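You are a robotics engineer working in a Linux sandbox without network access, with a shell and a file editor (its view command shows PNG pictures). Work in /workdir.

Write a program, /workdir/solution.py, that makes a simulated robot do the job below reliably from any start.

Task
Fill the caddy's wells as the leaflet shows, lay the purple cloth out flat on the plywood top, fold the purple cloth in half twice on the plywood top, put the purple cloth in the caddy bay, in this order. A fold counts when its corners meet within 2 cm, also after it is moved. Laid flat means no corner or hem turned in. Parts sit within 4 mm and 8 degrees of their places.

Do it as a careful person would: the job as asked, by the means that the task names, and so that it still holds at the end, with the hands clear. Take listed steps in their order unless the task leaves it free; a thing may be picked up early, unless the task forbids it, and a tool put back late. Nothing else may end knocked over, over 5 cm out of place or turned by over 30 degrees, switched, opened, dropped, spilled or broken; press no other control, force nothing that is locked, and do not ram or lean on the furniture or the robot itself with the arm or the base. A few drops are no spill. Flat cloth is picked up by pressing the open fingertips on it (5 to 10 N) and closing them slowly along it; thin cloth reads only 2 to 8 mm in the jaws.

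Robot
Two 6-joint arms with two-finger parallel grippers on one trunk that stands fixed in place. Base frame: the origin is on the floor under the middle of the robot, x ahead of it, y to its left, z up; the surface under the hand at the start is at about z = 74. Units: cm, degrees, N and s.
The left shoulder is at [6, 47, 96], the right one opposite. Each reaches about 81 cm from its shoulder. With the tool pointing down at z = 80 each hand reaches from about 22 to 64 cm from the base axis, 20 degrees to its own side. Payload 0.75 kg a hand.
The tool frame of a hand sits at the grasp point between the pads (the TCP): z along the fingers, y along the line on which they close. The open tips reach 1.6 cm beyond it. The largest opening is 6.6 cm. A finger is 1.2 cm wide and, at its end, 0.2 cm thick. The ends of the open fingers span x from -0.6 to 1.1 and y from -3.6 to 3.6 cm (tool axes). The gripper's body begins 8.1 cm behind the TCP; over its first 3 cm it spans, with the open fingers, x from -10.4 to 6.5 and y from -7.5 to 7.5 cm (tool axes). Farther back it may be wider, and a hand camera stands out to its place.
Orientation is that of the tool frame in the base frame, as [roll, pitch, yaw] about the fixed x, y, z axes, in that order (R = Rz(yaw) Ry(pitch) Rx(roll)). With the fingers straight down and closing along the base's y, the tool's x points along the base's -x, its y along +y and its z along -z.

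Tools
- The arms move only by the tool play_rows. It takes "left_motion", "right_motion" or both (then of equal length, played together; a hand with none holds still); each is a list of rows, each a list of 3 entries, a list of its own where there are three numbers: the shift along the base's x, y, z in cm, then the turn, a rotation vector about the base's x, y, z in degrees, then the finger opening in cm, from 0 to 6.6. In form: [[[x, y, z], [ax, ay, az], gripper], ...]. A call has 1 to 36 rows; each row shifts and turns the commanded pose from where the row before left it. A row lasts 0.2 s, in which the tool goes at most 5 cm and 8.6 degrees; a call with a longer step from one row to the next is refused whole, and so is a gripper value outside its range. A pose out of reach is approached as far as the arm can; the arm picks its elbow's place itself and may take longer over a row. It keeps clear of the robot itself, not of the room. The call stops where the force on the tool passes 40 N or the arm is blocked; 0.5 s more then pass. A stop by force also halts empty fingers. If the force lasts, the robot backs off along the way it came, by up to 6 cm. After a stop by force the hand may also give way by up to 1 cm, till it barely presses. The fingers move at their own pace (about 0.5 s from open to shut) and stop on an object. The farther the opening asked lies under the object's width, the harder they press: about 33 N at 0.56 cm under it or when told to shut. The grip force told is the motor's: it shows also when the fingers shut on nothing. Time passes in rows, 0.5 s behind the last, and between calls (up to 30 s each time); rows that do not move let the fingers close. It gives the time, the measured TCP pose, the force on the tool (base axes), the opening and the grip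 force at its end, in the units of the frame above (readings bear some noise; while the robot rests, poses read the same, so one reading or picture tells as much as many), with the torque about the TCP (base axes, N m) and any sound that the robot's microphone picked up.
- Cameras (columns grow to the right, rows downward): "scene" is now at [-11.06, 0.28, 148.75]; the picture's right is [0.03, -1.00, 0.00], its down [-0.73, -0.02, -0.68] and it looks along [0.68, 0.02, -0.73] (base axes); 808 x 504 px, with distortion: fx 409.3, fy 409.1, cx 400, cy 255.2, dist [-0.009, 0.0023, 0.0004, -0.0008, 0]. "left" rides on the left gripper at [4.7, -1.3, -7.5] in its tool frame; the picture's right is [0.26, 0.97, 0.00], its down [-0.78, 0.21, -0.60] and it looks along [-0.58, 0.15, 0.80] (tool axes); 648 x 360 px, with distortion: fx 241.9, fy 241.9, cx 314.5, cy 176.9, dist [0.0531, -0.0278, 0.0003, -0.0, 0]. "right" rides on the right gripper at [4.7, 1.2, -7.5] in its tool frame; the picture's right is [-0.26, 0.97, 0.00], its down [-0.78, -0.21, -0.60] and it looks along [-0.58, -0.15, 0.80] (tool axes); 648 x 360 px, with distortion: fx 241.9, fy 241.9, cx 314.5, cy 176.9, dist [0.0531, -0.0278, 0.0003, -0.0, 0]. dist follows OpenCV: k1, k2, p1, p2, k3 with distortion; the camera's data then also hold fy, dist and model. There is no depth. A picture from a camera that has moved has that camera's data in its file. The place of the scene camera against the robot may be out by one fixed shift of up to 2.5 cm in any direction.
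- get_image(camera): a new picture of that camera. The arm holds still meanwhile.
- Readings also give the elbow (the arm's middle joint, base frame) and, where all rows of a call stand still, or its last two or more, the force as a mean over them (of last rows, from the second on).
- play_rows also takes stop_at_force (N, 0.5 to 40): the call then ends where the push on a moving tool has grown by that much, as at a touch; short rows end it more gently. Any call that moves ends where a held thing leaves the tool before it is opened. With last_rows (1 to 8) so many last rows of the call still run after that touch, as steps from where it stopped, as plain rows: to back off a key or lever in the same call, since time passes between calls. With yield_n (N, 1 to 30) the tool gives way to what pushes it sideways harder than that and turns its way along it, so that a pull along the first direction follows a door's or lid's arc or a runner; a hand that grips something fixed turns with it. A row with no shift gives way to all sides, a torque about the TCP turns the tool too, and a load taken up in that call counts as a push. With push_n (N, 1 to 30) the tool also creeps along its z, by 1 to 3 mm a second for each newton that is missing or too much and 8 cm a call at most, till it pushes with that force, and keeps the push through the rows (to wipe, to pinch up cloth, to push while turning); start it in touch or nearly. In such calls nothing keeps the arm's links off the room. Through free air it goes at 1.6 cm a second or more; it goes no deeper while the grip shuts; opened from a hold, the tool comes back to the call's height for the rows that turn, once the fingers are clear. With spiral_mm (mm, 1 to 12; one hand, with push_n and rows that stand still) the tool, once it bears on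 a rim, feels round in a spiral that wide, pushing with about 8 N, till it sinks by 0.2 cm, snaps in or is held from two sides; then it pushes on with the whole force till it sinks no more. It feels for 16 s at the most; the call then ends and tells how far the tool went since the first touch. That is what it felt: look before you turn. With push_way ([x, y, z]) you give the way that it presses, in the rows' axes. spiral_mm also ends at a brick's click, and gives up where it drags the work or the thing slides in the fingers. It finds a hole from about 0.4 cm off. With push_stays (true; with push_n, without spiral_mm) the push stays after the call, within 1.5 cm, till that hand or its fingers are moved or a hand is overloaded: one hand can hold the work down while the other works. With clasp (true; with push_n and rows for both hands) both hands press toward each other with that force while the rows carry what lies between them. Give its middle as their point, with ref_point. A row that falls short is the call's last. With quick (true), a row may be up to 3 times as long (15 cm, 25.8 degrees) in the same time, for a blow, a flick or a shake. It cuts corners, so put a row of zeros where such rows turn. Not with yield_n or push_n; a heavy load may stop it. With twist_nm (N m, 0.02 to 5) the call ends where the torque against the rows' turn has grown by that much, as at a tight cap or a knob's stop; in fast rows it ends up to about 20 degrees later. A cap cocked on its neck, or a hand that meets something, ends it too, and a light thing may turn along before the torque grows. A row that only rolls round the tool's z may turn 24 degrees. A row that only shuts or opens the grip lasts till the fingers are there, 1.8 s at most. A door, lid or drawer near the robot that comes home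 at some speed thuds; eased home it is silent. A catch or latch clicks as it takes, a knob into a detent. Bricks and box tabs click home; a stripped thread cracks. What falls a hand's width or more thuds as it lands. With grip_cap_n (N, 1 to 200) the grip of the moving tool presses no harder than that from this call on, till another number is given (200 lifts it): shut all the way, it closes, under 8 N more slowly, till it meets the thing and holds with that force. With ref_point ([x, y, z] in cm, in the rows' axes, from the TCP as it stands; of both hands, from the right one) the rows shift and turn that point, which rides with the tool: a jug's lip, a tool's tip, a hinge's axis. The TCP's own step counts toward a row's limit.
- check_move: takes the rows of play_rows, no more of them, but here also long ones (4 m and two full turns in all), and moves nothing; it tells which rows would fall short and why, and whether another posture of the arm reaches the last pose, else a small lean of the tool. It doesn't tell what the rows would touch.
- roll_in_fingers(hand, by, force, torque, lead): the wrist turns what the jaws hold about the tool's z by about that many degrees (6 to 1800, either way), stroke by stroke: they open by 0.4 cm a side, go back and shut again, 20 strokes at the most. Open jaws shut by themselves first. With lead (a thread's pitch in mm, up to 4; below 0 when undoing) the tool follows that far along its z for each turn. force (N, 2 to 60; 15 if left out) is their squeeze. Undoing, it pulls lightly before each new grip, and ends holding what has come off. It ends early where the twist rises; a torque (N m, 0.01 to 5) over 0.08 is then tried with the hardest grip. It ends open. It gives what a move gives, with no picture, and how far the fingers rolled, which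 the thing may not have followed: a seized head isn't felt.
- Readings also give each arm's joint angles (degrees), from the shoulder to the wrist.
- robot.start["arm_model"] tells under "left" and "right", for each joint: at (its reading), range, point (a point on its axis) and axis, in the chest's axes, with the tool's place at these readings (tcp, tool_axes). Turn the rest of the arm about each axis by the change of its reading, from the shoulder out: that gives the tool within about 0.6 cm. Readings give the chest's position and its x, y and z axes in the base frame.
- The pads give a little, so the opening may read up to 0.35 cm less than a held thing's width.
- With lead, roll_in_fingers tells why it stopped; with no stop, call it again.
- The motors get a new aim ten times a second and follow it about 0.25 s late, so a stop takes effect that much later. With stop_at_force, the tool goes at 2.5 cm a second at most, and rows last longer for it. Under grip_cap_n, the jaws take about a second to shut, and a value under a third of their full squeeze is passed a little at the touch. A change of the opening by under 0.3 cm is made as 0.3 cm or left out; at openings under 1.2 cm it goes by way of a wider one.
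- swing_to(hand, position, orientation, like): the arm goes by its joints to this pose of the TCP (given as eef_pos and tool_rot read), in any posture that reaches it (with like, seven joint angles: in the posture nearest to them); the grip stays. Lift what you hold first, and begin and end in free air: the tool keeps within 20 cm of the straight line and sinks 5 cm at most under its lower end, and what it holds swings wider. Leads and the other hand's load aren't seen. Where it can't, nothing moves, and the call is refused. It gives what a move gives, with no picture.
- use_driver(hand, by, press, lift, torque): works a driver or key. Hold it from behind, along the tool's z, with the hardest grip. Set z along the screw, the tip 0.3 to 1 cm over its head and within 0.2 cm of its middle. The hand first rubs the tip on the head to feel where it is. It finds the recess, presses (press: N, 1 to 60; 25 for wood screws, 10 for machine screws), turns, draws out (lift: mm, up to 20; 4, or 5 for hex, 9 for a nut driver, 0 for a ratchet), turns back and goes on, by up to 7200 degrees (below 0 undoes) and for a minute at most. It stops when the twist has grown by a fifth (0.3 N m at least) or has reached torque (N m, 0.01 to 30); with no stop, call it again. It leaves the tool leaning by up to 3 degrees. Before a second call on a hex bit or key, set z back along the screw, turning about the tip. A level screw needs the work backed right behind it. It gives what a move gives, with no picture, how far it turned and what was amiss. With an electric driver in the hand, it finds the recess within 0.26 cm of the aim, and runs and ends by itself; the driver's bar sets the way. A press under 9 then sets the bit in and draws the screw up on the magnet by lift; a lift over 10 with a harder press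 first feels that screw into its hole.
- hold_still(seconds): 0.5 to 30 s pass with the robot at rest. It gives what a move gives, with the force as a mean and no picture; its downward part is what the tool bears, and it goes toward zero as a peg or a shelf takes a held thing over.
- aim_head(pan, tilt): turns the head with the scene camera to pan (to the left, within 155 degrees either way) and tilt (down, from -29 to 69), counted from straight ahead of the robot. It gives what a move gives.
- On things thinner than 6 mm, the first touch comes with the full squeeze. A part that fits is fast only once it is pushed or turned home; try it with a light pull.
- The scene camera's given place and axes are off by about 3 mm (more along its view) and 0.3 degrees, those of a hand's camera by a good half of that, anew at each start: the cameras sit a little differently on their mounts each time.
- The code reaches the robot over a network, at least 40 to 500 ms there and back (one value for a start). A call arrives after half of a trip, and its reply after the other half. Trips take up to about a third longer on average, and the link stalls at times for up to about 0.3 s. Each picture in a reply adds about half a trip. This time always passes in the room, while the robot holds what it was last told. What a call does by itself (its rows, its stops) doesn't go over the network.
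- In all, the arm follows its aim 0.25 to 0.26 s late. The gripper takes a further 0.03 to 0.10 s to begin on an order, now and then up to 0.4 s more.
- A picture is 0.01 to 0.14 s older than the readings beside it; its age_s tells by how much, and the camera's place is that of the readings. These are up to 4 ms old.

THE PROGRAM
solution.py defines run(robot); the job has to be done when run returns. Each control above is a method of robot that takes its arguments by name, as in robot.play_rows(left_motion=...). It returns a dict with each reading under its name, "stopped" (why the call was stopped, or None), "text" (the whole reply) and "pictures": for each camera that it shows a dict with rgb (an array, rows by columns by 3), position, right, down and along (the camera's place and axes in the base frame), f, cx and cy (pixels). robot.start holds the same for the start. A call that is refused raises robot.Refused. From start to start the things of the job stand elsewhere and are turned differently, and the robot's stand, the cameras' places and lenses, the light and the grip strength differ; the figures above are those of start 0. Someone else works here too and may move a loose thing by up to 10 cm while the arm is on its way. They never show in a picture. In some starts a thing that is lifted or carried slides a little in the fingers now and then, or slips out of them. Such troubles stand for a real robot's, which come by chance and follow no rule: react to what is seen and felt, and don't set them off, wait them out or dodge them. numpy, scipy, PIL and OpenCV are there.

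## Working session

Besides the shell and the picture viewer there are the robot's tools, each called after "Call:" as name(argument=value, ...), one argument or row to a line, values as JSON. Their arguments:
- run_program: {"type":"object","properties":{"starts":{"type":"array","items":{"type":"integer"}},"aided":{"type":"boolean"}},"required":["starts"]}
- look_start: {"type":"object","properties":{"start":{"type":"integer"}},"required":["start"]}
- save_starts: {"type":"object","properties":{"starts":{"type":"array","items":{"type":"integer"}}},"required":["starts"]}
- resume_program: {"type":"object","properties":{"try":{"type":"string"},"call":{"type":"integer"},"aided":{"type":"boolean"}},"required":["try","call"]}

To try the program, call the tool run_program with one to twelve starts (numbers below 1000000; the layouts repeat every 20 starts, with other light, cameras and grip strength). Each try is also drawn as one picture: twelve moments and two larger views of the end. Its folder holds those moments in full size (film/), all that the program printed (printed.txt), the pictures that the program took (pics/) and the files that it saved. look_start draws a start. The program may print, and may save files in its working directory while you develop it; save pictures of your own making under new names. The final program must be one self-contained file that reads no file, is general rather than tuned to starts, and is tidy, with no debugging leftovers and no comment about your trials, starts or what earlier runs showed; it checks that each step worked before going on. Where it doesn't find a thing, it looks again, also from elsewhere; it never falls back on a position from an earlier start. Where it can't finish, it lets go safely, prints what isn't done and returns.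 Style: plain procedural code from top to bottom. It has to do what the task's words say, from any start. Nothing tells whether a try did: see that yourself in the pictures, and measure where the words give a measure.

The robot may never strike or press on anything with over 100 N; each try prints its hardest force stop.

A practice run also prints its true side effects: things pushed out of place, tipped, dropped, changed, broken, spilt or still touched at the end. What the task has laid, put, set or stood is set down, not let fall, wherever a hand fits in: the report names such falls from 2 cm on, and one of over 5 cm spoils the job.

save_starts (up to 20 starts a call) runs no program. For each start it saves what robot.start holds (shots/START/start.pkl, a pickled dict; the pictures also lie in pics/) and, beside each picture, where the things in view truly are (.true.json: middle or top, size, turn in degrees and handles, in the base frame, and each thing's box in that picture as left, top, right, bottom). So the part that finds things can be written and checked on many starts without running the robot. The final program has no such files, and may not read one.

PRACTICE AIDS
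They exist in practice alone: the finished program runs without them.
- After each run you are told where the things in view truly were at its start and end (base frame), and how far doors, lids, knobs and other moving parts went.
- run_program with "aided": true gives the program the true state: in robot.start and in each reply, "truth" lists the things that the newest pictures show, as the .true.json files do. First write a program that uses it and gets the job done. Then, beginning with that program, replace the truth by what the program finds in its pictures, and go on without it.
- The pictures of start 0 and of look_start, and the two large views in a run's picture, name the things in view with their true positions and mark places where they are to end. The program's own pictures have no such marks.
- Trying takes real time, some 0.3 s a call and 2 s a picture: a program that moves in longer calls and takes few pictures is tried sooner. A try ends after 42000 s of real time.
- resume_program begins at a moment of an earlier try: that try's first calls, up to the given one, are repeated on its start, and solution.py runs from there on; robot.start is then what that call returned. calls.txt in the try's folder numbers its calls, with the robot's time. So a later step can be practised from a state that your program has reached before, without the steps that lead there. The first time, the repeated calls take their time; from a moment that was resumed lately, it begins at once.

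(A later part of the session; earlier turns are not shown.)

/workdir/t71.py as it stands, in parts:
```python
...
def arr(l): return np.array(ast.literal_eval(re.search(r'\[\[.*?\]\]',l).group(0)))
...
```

View /workdir/tmp/a.png

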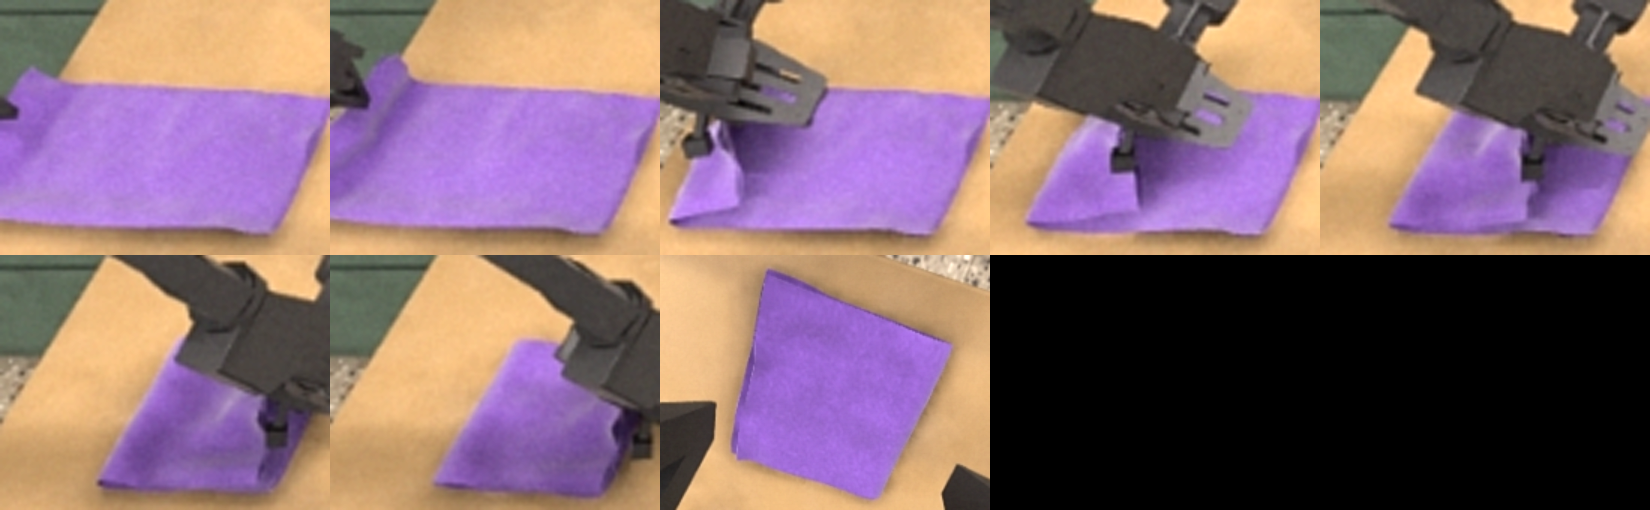

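```bash
cd /workdir && grep -h DRIFT runs/058*/log.txt runs/064*/log.txt | sed -E 's/.*DRIFT//' | tr '\n' ' '; echo; python3 t110.py 064 | cut -c1-220; grep -E "FLAPS|grip|overhang|shoved|in bay" runs/064_start207/log.txt | tail -32 | cut -c1-220
```

```text
 [-0.04, -0.01]  [-0.03, -0.02]  [-0.05, -0.0]  [0.04, -0.01]  [0.0, -0.01]  [0.01, -0.0]  [0.07, -0.02]  [0.02, 0.02]  [0.02, -0.01]  [0.0, 0.01]  [0.03, -0.02]  [-0.02, -0.0]  [0.06, -0.04]  [0.02, -0.0]  [-0.3, -1.09]  [0.04, -0.03]  [0.06, -0.01]  [-0.05, -0.01]  [0.01, -0.01]  [0.28, -0.0]  [0.01, 0.01]  [-0.0, 0.01] 
200 over 1.8 depth 1.5 2.6 right -27.2 -28.1 | laid: lower -0.2 -1.1 upper -1.7 -1.6 | f2 y 1.1 1.5 z 0.0 1.3 x -0.4 -1.2 hold 0.24 0.24 drift [0.03, -0.02] z 1.7
201 over 2.0 depth 1.4 1.9 right -27.7 -27.4 | laid: lower -1.1 -0.7 upper -1.9 -2.1 | f2 y 0.9 1.0 z 0.2 1.0 x -0.2 -0.4 hold 0.24 0.24 drift [-0.02, -0.0] z 1.6
203 over 1.9 depth 1.8 0.8 right -28.7 -27.2 | laid: lower -1.5 -0.4 upper -2.9 -1.7 | f2 y 2.2 1.1 z 0.4 0.8 x 1.1 0.3 hold 0.25 0.22 drift [0.06, -0.04] z 1.7
205 over 2.0 depth 0.8 1.7 right -27.8 -27.5 | laid: lower -1.0 -0.7 upper -1.7 -1.9 | f2 y 0.8 1.1 z 0.0 0.5 x 0.0 0.0 hold 0.26 0.23 drift [0.02, -0.0] z 1.8
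207 over 1.7 depth -0.7 0.7 right -28.8 -28.9 | laid: lower 1.2 1.1 upper -1.3 -2.2 | f2 y 2.8 3.5 z 0.4 1.8 x -0.8 -0.6 hold 0.31 0.25 drift [-0.3, -1.09] z 1.5
208 over 2.0 depth 1.0 1.8 right -27.9 -28.0 | laid: lower -1.3 -1.4 upper -1.6 -1.0 | f2 y 0.5 0.3 z 0.1 1.7 x -0.2 -0.4 hold 0.25 0.25 drift [0.04, -0.03] z 1.6
209 over 1.7 depth 0.2 1.4 right -27.9 -28.1 | laid: lower -0.5 -0.7 upper -0.5 -1.1 | f2 y -0.1 0.1 z 0.4 0.7 x 0.2 -0.1 hold 0.28 0.28 drift [0.06, -0.01] z 1.5
211 over 1.9 depth 1.0 1.6 right -28.1 -27.4 | laid: lower -1.2 -0.9 upper -1.5 -1.7 | f2 y 0.6 1.1 z 0.2 0.3 x 0.4 0.1 hold 0.25 0.25 drift [-0.05, -0.01] z 1.6
214 over 2.0 depth 1.4 1.7 right -28.0 -27.6 | laid: lower -1.5 -1.4 upper -1.5 -1.1 | f2 y 0.1 -0.3 z 0.2 1.3 x -0.3 -0.6 hold 0.22 0.22 drift [0.01, -0.01] z 1.5
215 over 1.9 depth 1.3 1.5 right -28.0 -27.9 | laid: lower -0.6 -0.5 upper -1.4 -1.6 | f2 y 1.0 1.1 z 0.4 0.6 x 0.6 0.6 hold 0.32 0.29 drift [0.28, -0.0] z 1.6
217 over 2.1 depth 0.4 1.0 right -28.9 -28.8 | laid: lower -1.6 -1.4 upper -1.9 -1.8 | f2 y 0.5 0.5 z 0.4 1.1 x 0.4 0.2 hold 0.33 0.22 drift [0.01, 0.01] z 1.7
218 over 2.0 depth 1.1 1.3 right -28.2 -27.5 | laid: lower -1.8 -1.5 upper -1.9 -1.4 | f2 y 0.2 0.0 z 0.6 1.1 x -0.3 -0.0 hold 0.22 0.22 drift [-0.0, 0.01] z 1.7
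[  1.93   0.93   1.5  -28.1  -27.87  -0.92  -0.8   -1.65  -1.6    0.88
   0.9    0.28   1.02   0.05  -0.18]
[0.11 0.66 0.5  0.47 0.52 0.79 0.68 0.53 0.37 0.79 0.95 0.18 0.44 0.49
 0.46]
[410 798 1167] FLAPS over left tip [44.4, 68.7, 74.9] hold 3.97 A[-20.4, -10.2, 0.2] B[-2.2, -32.7, 0.1] C[20.7, -14.4, 0.0] D[2.2, 3.3, -4.6] top 75.0
[451 893 1276] FLAPS gathered 1 left tip [33.1, 39.1, 74.7] hold 0.22 A[-13.1, 1.6, 0.1] D[12.1, -0.1, 0.7] top 75.7
[451 893 1277] FLAPS gathered 1 right tip [35.9, 13.1, 74.4] hold 0.25 B[-12.9, -2.0, 0.1] C[12.9, -2.7, 0.0] top 75.7
[454 897 1293] FLAPS tent 1 left tip [32.9, 39.1, 75.5] hold 0.22 A[-12.9, 0.9, 0.1] D[12.1, -0.3, 0.7] top 76.7
[454 897 1293] FLAPS tent 1 right tip [35.7, 12.4, 75.6] hold 0.25 B[-12.9, -1.7, 0.2] C[13.1, -2.2, 0.0] top 76.7
[455 901 1305] FLAPS hang 1 left tip [51.5, 40.3, 89.2] hold 0.22 A[-2.2, 0.2, 1.2] D[-1.1, -0.8, 1.8] top 90.4
[455 901 1305] FLAPS hang 1 right tip [51.3, 13.6, 88.9] hold 0.25 B[0.9, -1.5, 2.1] C[2.2, -2.2, 2.4] top 90.4
[456 905 1315] FLAPS laid 1 left tip [29.0, 40.4, 75.1] hold 0.22 A[12.6, 0.7, 0.0] D[12.5, -0.4, 0.9] top 76.5
[456 905 1315] FLAPS laid 1 right tip [28.8, 13.5, 75.3] hold 0.25 B[12.9, -1.9, 0.0] C[13.3, -2.1, 0.1] top 76.5
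[467 934 1347] shoved [-0.53, 0.35, 0.0] [-0.39, -0.04] [0.4, -1.29, -0.12]
[470 939 1351] overhang 1.72 -0.02 seen 2.41
[470 939 1351] GAPS shoved [29.6, 28.6, 1.4, 0.3, 29.7, 28.5] [[41.7, 72.2, 74.1], [42.1, 42.6, 74.1], [42.4, 42.5, 74.2], [41.5, 71.1, 75.0]] top 75.4
[477 949 1357] FLAPS open left tip [37.2, 71.0, 74.6] hold 6.14 A[4.5, 1.2, 0.0] B[4.9, -28.4, 0.0] C[5.2, -28.5, 0.1] D[4.3, 0.1, 0.9] top 75.4
[480 952 1363] FLAPS shut left tip [37.1, 72.3, 74.7] hold 0.31 A[4.7, 0.7, 0.0] B[5.2, -28.8, 0.0] C[5.6, -28.9, 0.1] D[4.5, -0.7, 1.3] top 75.7
[483 956 1375] FLAPS arc 2 left tip [37.2, 57.1, 86.1] hold 0.25 A[4.2, 0.9, 13.1] B[4.7, -14.8, 0.0] C[5.0, -14.9, 0.1] D[4.6, -0.7, 11.6] top 87.2
[488 963 1395] FLAPS laid 2 left tip [36.8, 40.9, 75.5] hold 0.25 A[4.1, -2.2, 2.1] B[5.2, 1.2, 0.0] C[5.4, 1.1, 0.2] D[4.3, -1.3, 0.4] top 76.4
[500 989 1440] shoved [-1.04, 0.71, 0.0] [-0.17, -0.42] [0.52, -2.48, -0.53]
[507 1005 1481] shoved [-0.47, 0.46, 0.0] [-0.39, 0.01] [0.46, -1.67, -0.49]
[514 1019 1507] shoved [-0.43, 0.4, 0.0] [-0.41, -0.02] [0.68, -1.02, -0.42]
[517 1024 1515] overhang 1.4 -0.14 seen 1.29
[517 1024 1515] GAPS shoved [3.8, 2.7, 1.1, 0.3, 3.7, 2.8] [[29.0, 72.1, 75.7], [28.6, 68.7, 74.1], [28.3, 68.8, 74.2], [28.8, 71.4, 74.9]] top 75.8
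[521 1033 1540] shoved [-0.47, 0.73, 0.0] [-0.16, 0.03] [0.36, -0.45, -0.73]
[524 1039 1547] overhang 2.55 0.26 seen 1.91
[524 1039 1547] GAPS shoved [3.5, 2.9, 0.9, 0.4, 3.4, 2.9] [[28.2, 73.3, 74.5], [28.2, 69.8, 74.1], [27.9, 69.9, 74.3], [28.5, 72.7, 73.9]] top 75.8
[530 1046 1552] FLAPS open left tip [33.7, 70.7, 74.7] hold 5.95 A[-5.4, 2.6, 0.4] B[-5.4, -0.9, 0.0] C[-5.7, -0.8, 0.2] D[-5.1, 2.0, -0.2] top 75.8
[533 1054 1574] FLAPS shut left tip [33.5, 72.2, 74.8] hold 0.25 A[-5.1, 1.8, 1.0] B[-5.3, -2.3, 0.0] C[-5.6, -2.2, 0.2] D[-4.8, 1.0, -0.3] top 75.9
[533 1054 1574] grip [-1.8, 6.44] [-1.86, 6.26] 0 0
[538 1064 1604] FLAPS hung 3 left tip [28.2, -10.5, 92.7] hold 0.25 A[-5.4, 0.5, 20.5] B[-4.9, 18.2, 0.2] C[-5.1, 18.3, 0.3] D[-4.9, 1.1, 19.9] top 94.9
[541 1067 1614] FLAPS landed 3 left tip [28.4, -5.4, 85.6] hold 0.25 A[-5.3, 1.3, 13.3] B[-5.1, 13.4, 0.5] C[-5.2, 13.5, 0.7] D[-4.5, 2.4, 12.2] top 87.7
[544 1070 1627] FLAPS laid 3 left tip [28.4, 1.5, 76.1] hold 0.25 A[-5.1, 2.4, 2.8] B[-5.1, 6.8, 0.8] C[-5.3, 6.8, 1.0] D[-4.5, 2.3, 1.9] top 77.8
[548 1079 1646] in bay [-0.4, 5.29] (array([29.94304293, -1.15768326]), np.float64(-1.889680200325906), array([15.71056285, 11.96060478]))
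[557 1105 1673] in bay [-0.08, 0.67] (array([30.4206014 , -2.60950076]), np.float64(-2.3017549394193217), array([15.61178531, 18.30864934]))
```

```bash
cd /workdir && cat > t126.py <<'EOF'
# shift of the strip's right corners: shoved -> open -> shut -> arc -> laid, and the result
import re,ast,glob,sys,numpy as np
from t71 import arr
for d in sorted(sum([glob.glob('runs/%s_start*'%r) for r in sys.argv[1:]],[])):
    L=open(d+'/log.txt').read().split('\n');S=[];on=False
    for l in L:
        if 'GAPS fold1' in l: on=True;S=[]
        if not on: continue
        if 'GAPS shoved' in l: c=arr(l);o=np.argsort(c[:,1]);S=[c]
        m=re.search(r'FLAPS (open|shut|arc 2|laid 2) left tip (\[.*?\]) hold ([\d.]+) (.*) top',l)
        if m and S: S.append(np.array([ast.literal_eval(v) for k,v in re.findall(r'([A-D])(\[.*?\])',m[4])])+[*ast.literal_eval(m[2])[:2],74.1])
        if 'GAPS fold2' in l and len(S)>=5:
            c=arr(l);on=False
            print(d[-3:],'right',' '.join('%5.1f'%(s[o[:2],1].mean()-S[0][o[:2],1].mean()) for s in S[1:]+[c]),'| x %.1f'%(c[o[:2],0].mean()-S[0][o[:2],0].mean()),'| upper beyond lower %.1f'%(c[o[:2],1].mean()-c[o[2:],1].mean()))
EOF
python3 t126.py 058 064
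```

```text
165 right   0.2   0.2   0.2   0.1  -0.1 | x 0.0 | upper beyond lower 1.2
168 right   0.0   0.0   0.0  -0.5  -0.5 | x 0.0 | upper beyond lower -1.0
169 right   0.1   0.1   0.1   0.1   0.0 | x 0.0 | upper beyond lower 0.9
171 right   0.2   0.5   0.5   0.3   0.1 | x 0.2 | upper beyond lower 0.6
172 right   0.1   0.1   0.1  -0.1  -0.2 | x 0.2 | upper beyond lower 0.2
174 right   0.1   0.1   0.1  -0.5  -0.7 | x -0.1 | upper beyond lower -0.2
177 right   0.2   0.2   0.2   0.0  -0.2 | x 0.0 | upper beyond lower 0.7
178 right   0.4   0.4   0.4   0.4  -0.1 | x 0.1 | upper beyond lower -0.3
180 right   0.2   0.1   0.2  -0.4  -0.5 | x 0.1 | upper beyond lower 0.1
183 right   0.0   0.2   0.1   0.2   0.1 | x 0.0 | upper beyond lower 1.1
200 right   0.2   0.1   0.2  -0.1  -0.1 | x 0.0 | upper beyond lower 1.3
201 right   0.2   0.3   0.3   0.2  -0.1 | x 0.0 | upper beyond lower 0.9
203 right  -0.0   0.5   0.5  -0.5  -0.5 | x 0.2 | upper beyond lower 1.6
205 right   0.1   0.1   0.0  -0.2  -0.2 | x -0.0 | upper beyond lower 0.9
207 right   0.0   0.9  -0.3  -0.5  -0.5 | x -0.2 | upper beyond lower 3.1
208 right   0.1   0.0   0.0   0.0   0.0 | x 0.0 | upper beyond lower 0.4
209 right   0.2   0.1   0.1   0.1  -0.1 | x 0.0 | upper beyond lower 0.0
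211 right   0.1   0.2   0.3  -0.2  -0.3 | x -0.0 | upper beyond lower 0.9
214 right   0.1   0.2   0.1  -0.2  -0.3 | x 0.1 | upper beyond lower -0.1
215 right   0.0   0.0   0.0  -0.4  -0.4 | x -0.1 | upper beyond lower 1.0
217 right   0.1   0.2   0.2  -0.2  -0.5 | x 0.0 | upper beyond lower 0.5
218 right   0.1   0.1   0.1  -0.6  -0.6 | x -0.1 | upper beyond lower 0.1
```

```bash
cd /workdir && grep -h STOPPED runs/064*/log.txt runs/058*/log.txt runs/04[45]*/log.txt | grep -v "out of reach" | cut -c1-260 | head -50; grep -l "STOPPED" runs/064*/log.txt
```

```text
[143 340 492] STOPPED ['left'] stopped in row 4 (left hand): the force on the tool passed its limit at 50 N (the readings [(array([34.8, 49.2, 76.4]), array([-2.6, -1.1,  1.5]))]
[116 250 406] STOPPED ['left'] stopped in row 4 (left hand): the force on the tool passed its limit at 43 N (the readings [(array([34.9, 39.6, 76.1]), array([-4.2,  1.4,  1.3]))]
[51 100 116] STOPPED ['left'] stopped in row 6 (left hand): the force on the tool passed its limit at 50 N (the readings [(array([36.6, 50.1, 76.4]), array([-0.5,  0.7, -0.9]))]
[330 642 981] STOPPED ['left'] stopped in row 4 (left hand): the force on the tool passed its limit at 61 N (the readings [(array([32.4, 46.4, 76.3]), array([-5.3,  0.4,  0.2]))]
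[128 324 437] STOPPED ['left'] stopped in row 4 (left hand): the force on the tool passed its limit at 48 N (the readings [(array([34.1, 38.2, 76. ]), array([-2. ,  0.6,  2. ]))]
[52 95 183] STOPPED ['left'] stopped in row 5 (left hand): the force on the tool passed its limit at 40 N (the readings [(array([35.8, 49. , 75.7]), array([-3.9, -1.6,  3.6]))]
[270 649 1117] STOPPED ['left'] stopped in row 4 (left hand): the force on the tool passed its limit at 56 N (the readings [(array([33.5, 41. , 76.1]), array([-2.7,  0.9,  3.6]))]
[258 464 532] STOPPED ['left'] stopped in row 8 (left hand): the force on the tool passed its limit at 40 N (the readings [(array([44.6, 27.3, 75.7]), array([ 9.8, -7.8, -1. ]))]
[635 1475 2190] STOPPED ['left'] stopped in row 4 (left hand): the held thing left the tool; the commanded pose is now the  [(array([38.8, 60.5, 81.3]), array([2. , 0.8, 0.6]))]
[106 191 186] STOPPED ['right'] stopped in row 6 (right hand): the held thing left the tool; the commanded pose is now the [(array([ 25.6, -24.9,  93.1]), array([-0.2, -2. , -0.1]))]
[108 182 187] STOPPED ['right'] stopped in row 5 (right hand): the held thing left the tool; the commanded pose is now the [(array([ 50.1, -26.3,  93.9]), array([-1.8, -0.9,  0.5]))]
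[275 539 761] STOPPED ['left'] stopped in row 2 (left hand): the held thing left the tool; the commanded pose is now the  [(array([48.2, 51.8, 78.2]), array([-1.5,  0. , -1.9]))]
[368 760 1146] STOPPED ['left'] stopped in row 14 (left hand): the arm was blocked; the commanded pose is now the measured [(array([52.1, 46.3, 75.5]), array([ 7.2, -9.7,  4.2]))]
[205 334 370] STOPPED ['left'] stopped in row 7 (left hand): the held thing left the tool; the commanded pose is now the  [(array([37. , 49.4, 75.5]), array([-3.4, -0.3, -1.3]))]
[488 1120 1518] STOPPED ['left'] stopped in row 8 (left hand): the force on the tool passed its limit at 40 N (the readings [(array([47.8, 29.5, 75.6]), array([ 8.9, -4.3, -0.4]))]
runs/064_start201/log.txt
runs/064_start203/log.txt
runs/064_start205/log.txt
runs/064_start207/log.txt
runs/064_start215/log.txt
runs/064_start217/log.txt
```

```bash
cd /workdir && wc -l src/*.py && cat src/packet.py
```

```text
   190 src/base.py
   159 src/caddy.py
    76 src/calib.py
   139 src/camera.py
   148 src/clothsee.py
    47 src/colours.py
   153 src/dev.py
   377 src/fill.py
   457 src/flatten.py
    89 src/fold.py
   140 src/grasp.py
   127 src/items.py
    73 src/main.py
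   283 src/motion.py
   242 src/packet.py
   216 src/partsee.py
   151 src/room.py
   160 src/touch.py
  3227 total


# -------------------------------------- the second fold, and into the bay

# All layers of a folded cloth are held only by their faces, where they stand out over the top's left edge.
STRIP_OVERHANG, PACKET_OVERHANG, JAWS_OUT, FACE_LEAN, FACE_OPENING = 2.0, 2.15, 0.25, 75, 6.0
# The upper half is laid so much longer than the lower, for it creeps back when the cloth is carried.
UPPER_LEAD = 0.7
# A fresh fold stands up in a loop. Fingers that press this far from the packet's middle keep clear of it.
CLEAR_OF_LOOP = (1, -2)
# The way of the fingertips in the second fold: as shares of their reach from its line, along and up, and the tool's lean.
TURNING = ((0.8, 0.27, 50), (0.5, 0.55, 25), (0.0, 0.82, -5), (-0.5, 0.62, -35), (-0.88, 0.28, -45))
# How far right of the bay's middle the folded cloth's edge is seen when it lies in the middle.
SEEN_IN_BAY = 8.65


def folded_box(outline):
    """Middle, yaw (within 45 degrees) and the sides along x and y of the rectangle that fits the outline."""
    yaw = wrap(cv2.minAreaRect(outline.astype(np.float32))[2], 90)
    low, high = np.percentile(turned(outline, -yaw), [4, 96], axis=0)
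    return turned((low + high) / 2, yaw), yaw, high - low


def fitted_box(points, box):
    """The box made to fit these points of its rim; a side that they don't show stays where it is."""
    middle, yaw, size = box

    def misses(values, scale):
        local = turned(points - middle, -yaw - values[4])
        gaps = np.c_[values[:2] - local, local - values[2:4]]
        ranked = np.sort(gaps, 1)
        return np.r_[ranked[:, 3] * (ranked[:, 2] < -1.0), 0.3 * scale * (values - np.r_[-size / 2, size / 2, 0])]

    values = np.r_[-size / 2, size / 2, 0]
    for scale in (1.0, 0.3):
        values = least_squares(misses, values, args=(scale,), loss="cauchy", f_scale=scale).x
    return middle + turned((values[:2] + values[2:4]) / 2, yaw + values[4]), yaw + values[4], values[2:4] - values[:2]


def box_from_above(job, box, azimuth=0):
    """The box of the folded cloth as the left hand's camera sees it, or None; and the picture. Of a strip it sees the open side."""
    outline, seen, cam = close_outline(job, "left", box[0] + [5.0 if box[2][1] > 22 else -0.5, 0], 33, tool_rot(azimuth))
    if seen.sum() < 60:
        return None, cam
    if seen.mean() > 0.9:
        box = folded_box(outline)
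    box = fitted_box(outline[seen], box)
    note("box", box, seen.mean())
    return box, cam


def box_on_top(job):
    """The box of the folded cloth as the head sees it, or None."""
    outline = look_at_cloth(job)
    return None if outline is None else folded_box(outline)


def measured_box(job, expected):
    """The box from above and the picture; where the cloth doesn't lie as expected, the head looks for it first."""
    box, cam = box_from_above(job, expected)
    if box is None or np.abs(box[2] - expected[2]).max() > 2 or np.linalg.norm(box[0] - expected[0]) > 4:
        box = box_on_top(job)
        note("LOOK AGAIN", expected, box)
        if box is not None:
            box, cam = box_from_above(job, box)
    return box, cam


def edge_place(job, box):
    """The place on the top's left edge where the folded cloth is pushed over it."""
    x = max(box[0][0], 35.0, near_edge(job) + 10)
    return np.array([x, left_edge(job, x)])


def hang_over_edge(job, box, quarters, overhang):
    """Turn the folded cloth by so many quarter turns and push its left end over the top's edge. Gives its box there and the edge's y, or None."""
    length, (x, edge) = box[2][1], edge_place(job, box)
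    for count in range(-quarters, 4):
        (middle, yaw, size), turns_left = box, max(-count, 0)
        swing, end = 100 * (turns_left > 0), np.array([x, edge + overhang - 7 - 6 * turns_left])
        press = np.array(CLEAR_OF_LOOP) if turns_left == 2 else turned([0, length / 2 - 7], swing)
        shove(job, middle + turned(press, yaw), yaw, swing - yaw, end)
        box, cam = measured_box(job, (end - turned(press, swing), 0.0, size))
        if box is None or abs(box[2][1] - length) > 4:
            return None
        middle, yaw, size = box
        if turns_left:
            _gaps(job, "turned")  # DEV
            continue
        box = (middle + turned([0, (length - size[1]) / 2], yaw), yaw, np.array([size[0], length]))
        edge = edge_in_hand(job, cam, middle[0], 9.5)
        note("overhang", box[0][1] + length / 2 - edge, yaw, "seen", middle[1] + size[1] / 2 - edge); _gaps(job, "shoved")
        if abs(box[0][1] + length / 2 - edge - overhang) < 0.37 + 0.11 * count and abs(yaw) < 4 + count:
            return box, edge
    return None


def face_pose(job, xy, height, yaw, lean, slant):
    """The pose with the fingertips at this place, pointing down and to the right by lean and away from the robot by slant."""
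    rot = rot_z(yaw) @ rot_x(-lean) @ tool_rot(0, slant)
    return at_height(xy, job["table"] + height) - rot @ TIP, rot


def below_rim(job, spot, gap, height, yaw, lean, slant):
    """The pose with the lower of the open fingertips this far outside the top's edge, and this high."""
    pos, rot = face_pose(job, spot + [0, gap + 0.5 * abs(math.sin(math.radians(slant)))], height, yaw, lean, slant)
    return pos - rot[:, 1] * FACE_OPENING / 2, rot


def grip_faces(job, spot, *attitude):
    """Shut the left hand on the cloth that stands out at this spot of the edge, the lower finger rising along the top's side."""
    cross_to(job, "left", below_rim(job, spot, 4, 2.5, *attitude), FACE_OPENING)
    move(job, "left", [below_rim(job, spot, 4, -2.3, *attitude)], step=2.5)
    arrive(job, {"left": below_rim(job, spot, 1.2, -2.3, *attitude)}, 0.25, 2, step=1.5)
    low = below_rim(job, spot, JAWS_OUT, -1.9, *attitude)
    move(job, "left", [low], step=0.6, rest=1)
    _flaps(job, "open", ["left"], attitude[0], True)  # DEV
    drift = face_pose(job, spot - [0, 0.1], 0.45, *attitude)[0] - low[0]
    play(job, "left", [(drift / 5, np.zeros(3), grip) for grip in (5.0, 4.0, 3.0, 2.0, 1.0)] + still_rows(0, 2), grip_cap_n=200)
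    _flaps(job, "shut", ["left"], attitude[0], True)  # DEV
    return THINNEST_HOLD < job["left"]["opening"] < 2.0


def easiest(job, choices, poses_of):
    """The choice whose poses are least awkward for the left hand; each choice begins with its own cost."""
    costs = [choice[0] + sum(max(awkwardness(job, "left", pose, 1.0) - 5, 0) for pose in poses_of(*choice[1:])) for choice in choices]
    note("easiest", min(costs), choices[int(np.argmin(costs))])
    return choices[int(np.argmin(costs))][1:]


def release_faces(job, way):
    """Open the fingers a little and draw them off the cloth along way, level at first."""
    set_grip(job, "left", job["left"]["opening"] + 1.3)
    pose = aimed_pose(job, "left")
    move(job, "left", [(pose[0] + at_height(way * far, high), pose[1]) for far, high in ((1.5, 0.5), (3.0, 2.5), (3.0, 8))], step=1.5)


def take_by_faces(job, box, quarters, overhang, across, slants):
    """Push the folded cloth over the edge and grip it there, so far across from its middle line. Gives its box and the hand's slant, or None."""
    for turns in (quarters, 0, 0):
        placed = hang_over_edge(job, box, turns, overhang)
        if placed is None:
            return None
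        box, edge = placed
        along, line = direction(box[1] + 90), box[0] + turned([across, 0], box[1])
        spot = line + along * (edge - line[1]) / along[1]
        choices = [(0.3 * abs(lean - FACE_LEAN) + 0.1 * slant, lean, slant) for lean in range(45, 81, 5) for slant in slants]
        lean, slant = easiest(job, choices, lambda lean, slant: [below_rim(job, spot, 4, -2.3, box[1], lean, slant)])
        if grip_faces(job, spot, box[1], lean, slant):
            return box, slant
        release_faces(job, along)
    return None


def resting_corner(job, middle, yaw):
    """Where the head sees the far corner of the strip's right end, in the strip's axes."""
    outline = outline_of(scene_look(job), job["table"] + 0.2)
    points = np.zeros((0, 2)) if outline is None else turned(outline - middle, -yaw)
    return np.array([edge_along(points, 0, HALF / 2, 4 - HALF, 3), edge_along(points, 1, -HALF, 3.5, 3)])


def fold_again(job, box):
    """Turn the strip's left half over onto its right half. Gives the box where it should then lie, or None."""
    taken = take_by_faces(job, box, 0, STRIP_OVERHANG, 2.0, (0, 10, 20))
    if taken is None:
        return None
    (middle, yaw, size), slant = taken
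    along, tips = direction(yaw + 90), fingertips(job, "left")[:2]
    reach = (tips - middle) @ along
    line, corner = tips - reach * along, resting_corner(job, middle, yaw)
    arc = [face_pose(job, line + along * far * reach, high * reach, yaw, lean, slant) for far, high, lean in TURNING]
    carry(job, {"left": arc[:3]}, step=2.2, rest=1)
    drift = turned(np.nan_to_num(resting_corner(job, middle, yaw) - corner), yaw)
    note("DRIFT", drift); _flaps(job, "arc 2", ["left"], yaw)
    held = carry(job, {"left": [(pos + at_height(drift, 0), rot) for pos, rot in arc[3:]]}, step=2.2)
    arrive(job, {"left": face_pose(job, line + drift - along * (reach + UPPER_LEAD), 1.5, yaw, TURNING[-1][2], slant)}, 0.25, 2, step=1.5)
    _flaps(job, "laid 2", ["left"], yaw, True)  # DEV
    release_faces(job, -along)
    return (middle + drift - along * HALF / 2, yaw, np.array([size[0], HALF])) if held else None


def bay_middle(job):
    return caddy_point(job["caddy"], (BAY_END + WALL - CADDY_HALF[0]) / 2, 0, 0)[:2]


def leaning_pose(job, xy, height, yaw, lean, slant):
    """A face pose that leans more where the arm's reach demands it."""
    poses = [face_pose(job, xy, height, yaw, more, slant) for more in range(lean, 88, 3)]
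    return max(poses, key=lambda pose: min(joint_margin(joints_at(job, "left", *pose)), 1))


def bay_path(job, grip, short, slant):
    """The poses in which the hanging cloth is set down at the bay's right side and laid back; grip is where it is held, from its middle."""
    yaw, hanging = job["caddy"]["yaw"], HALF / 2 + grip[1] - 0.5
    end = bay_middle(job) + turned(grip + [0, short - 1.0], yaw)
    stops = ((12, hanging + 5.5, 12), (12, hanging + 1.2, 12), (7, hanging - 1.5, 20), (3.5, hanging - 4.5, 28), (1, 4.5 + 0.3 * short, 36), (0, 2.0 + 0.5 * short, 42))
    return [leaning_pose(job, end - direction(yaw + 90) * far, high, yaw, lean, slant) for far, high, lean in stops]


def put_in_bay(job, box, quarters):
    """Take the folded cloth by its open end, so many quarter turns from the left, and lay it in the bay. Gives whether the hand held it."""
    overhang, across = PACKET_OVERHANG, -1.8
    spot, grip = edge_place(job, box) + [across, 0], np.array([across, box[2][1] / 2 - overhang])
    choices = [(0.1 * abs(slant) + 3 * short + 0.1 * math.degrees(math.asin(-bay_path(job, grip, short, slant)[1][1][1, 2])), short, slant)
               for short in (0, 1, 2, 3) for slant in range(-20, 41, 10)]
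    short, slant = easiest(job, choices, lambda *choice: bay_path(job, grip, *choice) + [below_rim(job, spot, 4, -2.3, 0, 50, choice[1])])
    taken = take_by_faces(job, box, quarters, overhang, across, [slant])
    if taken is None:
        return False
    (middle, yaw, _), _ = taken
    along, spot = direction(yaw + 90), fingertips(job, "left")[:2]
    note("grip", grip, turned(spot - middle, -yaw), short, slant)
    track_caddy(job, scene_look(job))
    path = [face_pose(job, spot - along * far, high, yaw, lean, slant) for far, high, lean in ((1.75, 5, 45), (6, 11.5, 22), (12, 18, 12))]
    laying = bay_path(job, turned(spot - middle, -yaw), short, slant)
    halfway = leaning_pose(job, np.mean([path[-1][0], laying[0][0]], 0)[:2], 18, yaw, 12, slant)
    held = carry(job, {"left": path + [halfway, laying[0]]}, step=3, rest=2)
    _flaps(job, "hung 3", ["left"], 0, True)  # DEV
    held = held and carry(job, {"left": laying[1:3]}, step=1.4, rest=1)
    _flaps(job, "landed 3", ["left"], 0, True)  # DEV
    held = held and carry(job, {"left": laying[3:]}, step=1.6, rest=2)
    _flaps(job, "laid 3", ["left"], 0, True)  # DEV
    release_faces(job, 0.6 * along)
    return held


def settle_in_bay(job, size):
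    """Draw the folded cloth off the bay's left wall if it lies on that. Gives whether it then lies in the bay."""
    for tries_left in (2, 1, 0):
        box, _ = box_from_above(job, (bay_middle(job), job["caddy"]["yaw"], size), -90)
        if box is None:
            return False
        right = box[0] - turned([0, box[2][1] / 2], box[1])
        offset = turned(right - bay_middle(job), -job["caddy"]["yaw"]) + [0, SEEN_IN_BAY]
        note("in bay", offset, box); _gaps(job, "bay")
        if not (tries_left and 1.2 < offset[1] < 8):
            break
        park(job, "left")
        way = direction(job["caddy"]["yaw"] - 90)
        slide(job, right - 2.5 * way, right + (offset[1] - 2.5) * way, "right", 1.3)
        park(job, "right")
    return np.abs(offset).max() < 2.3 and box[2].max() < 18.5
```

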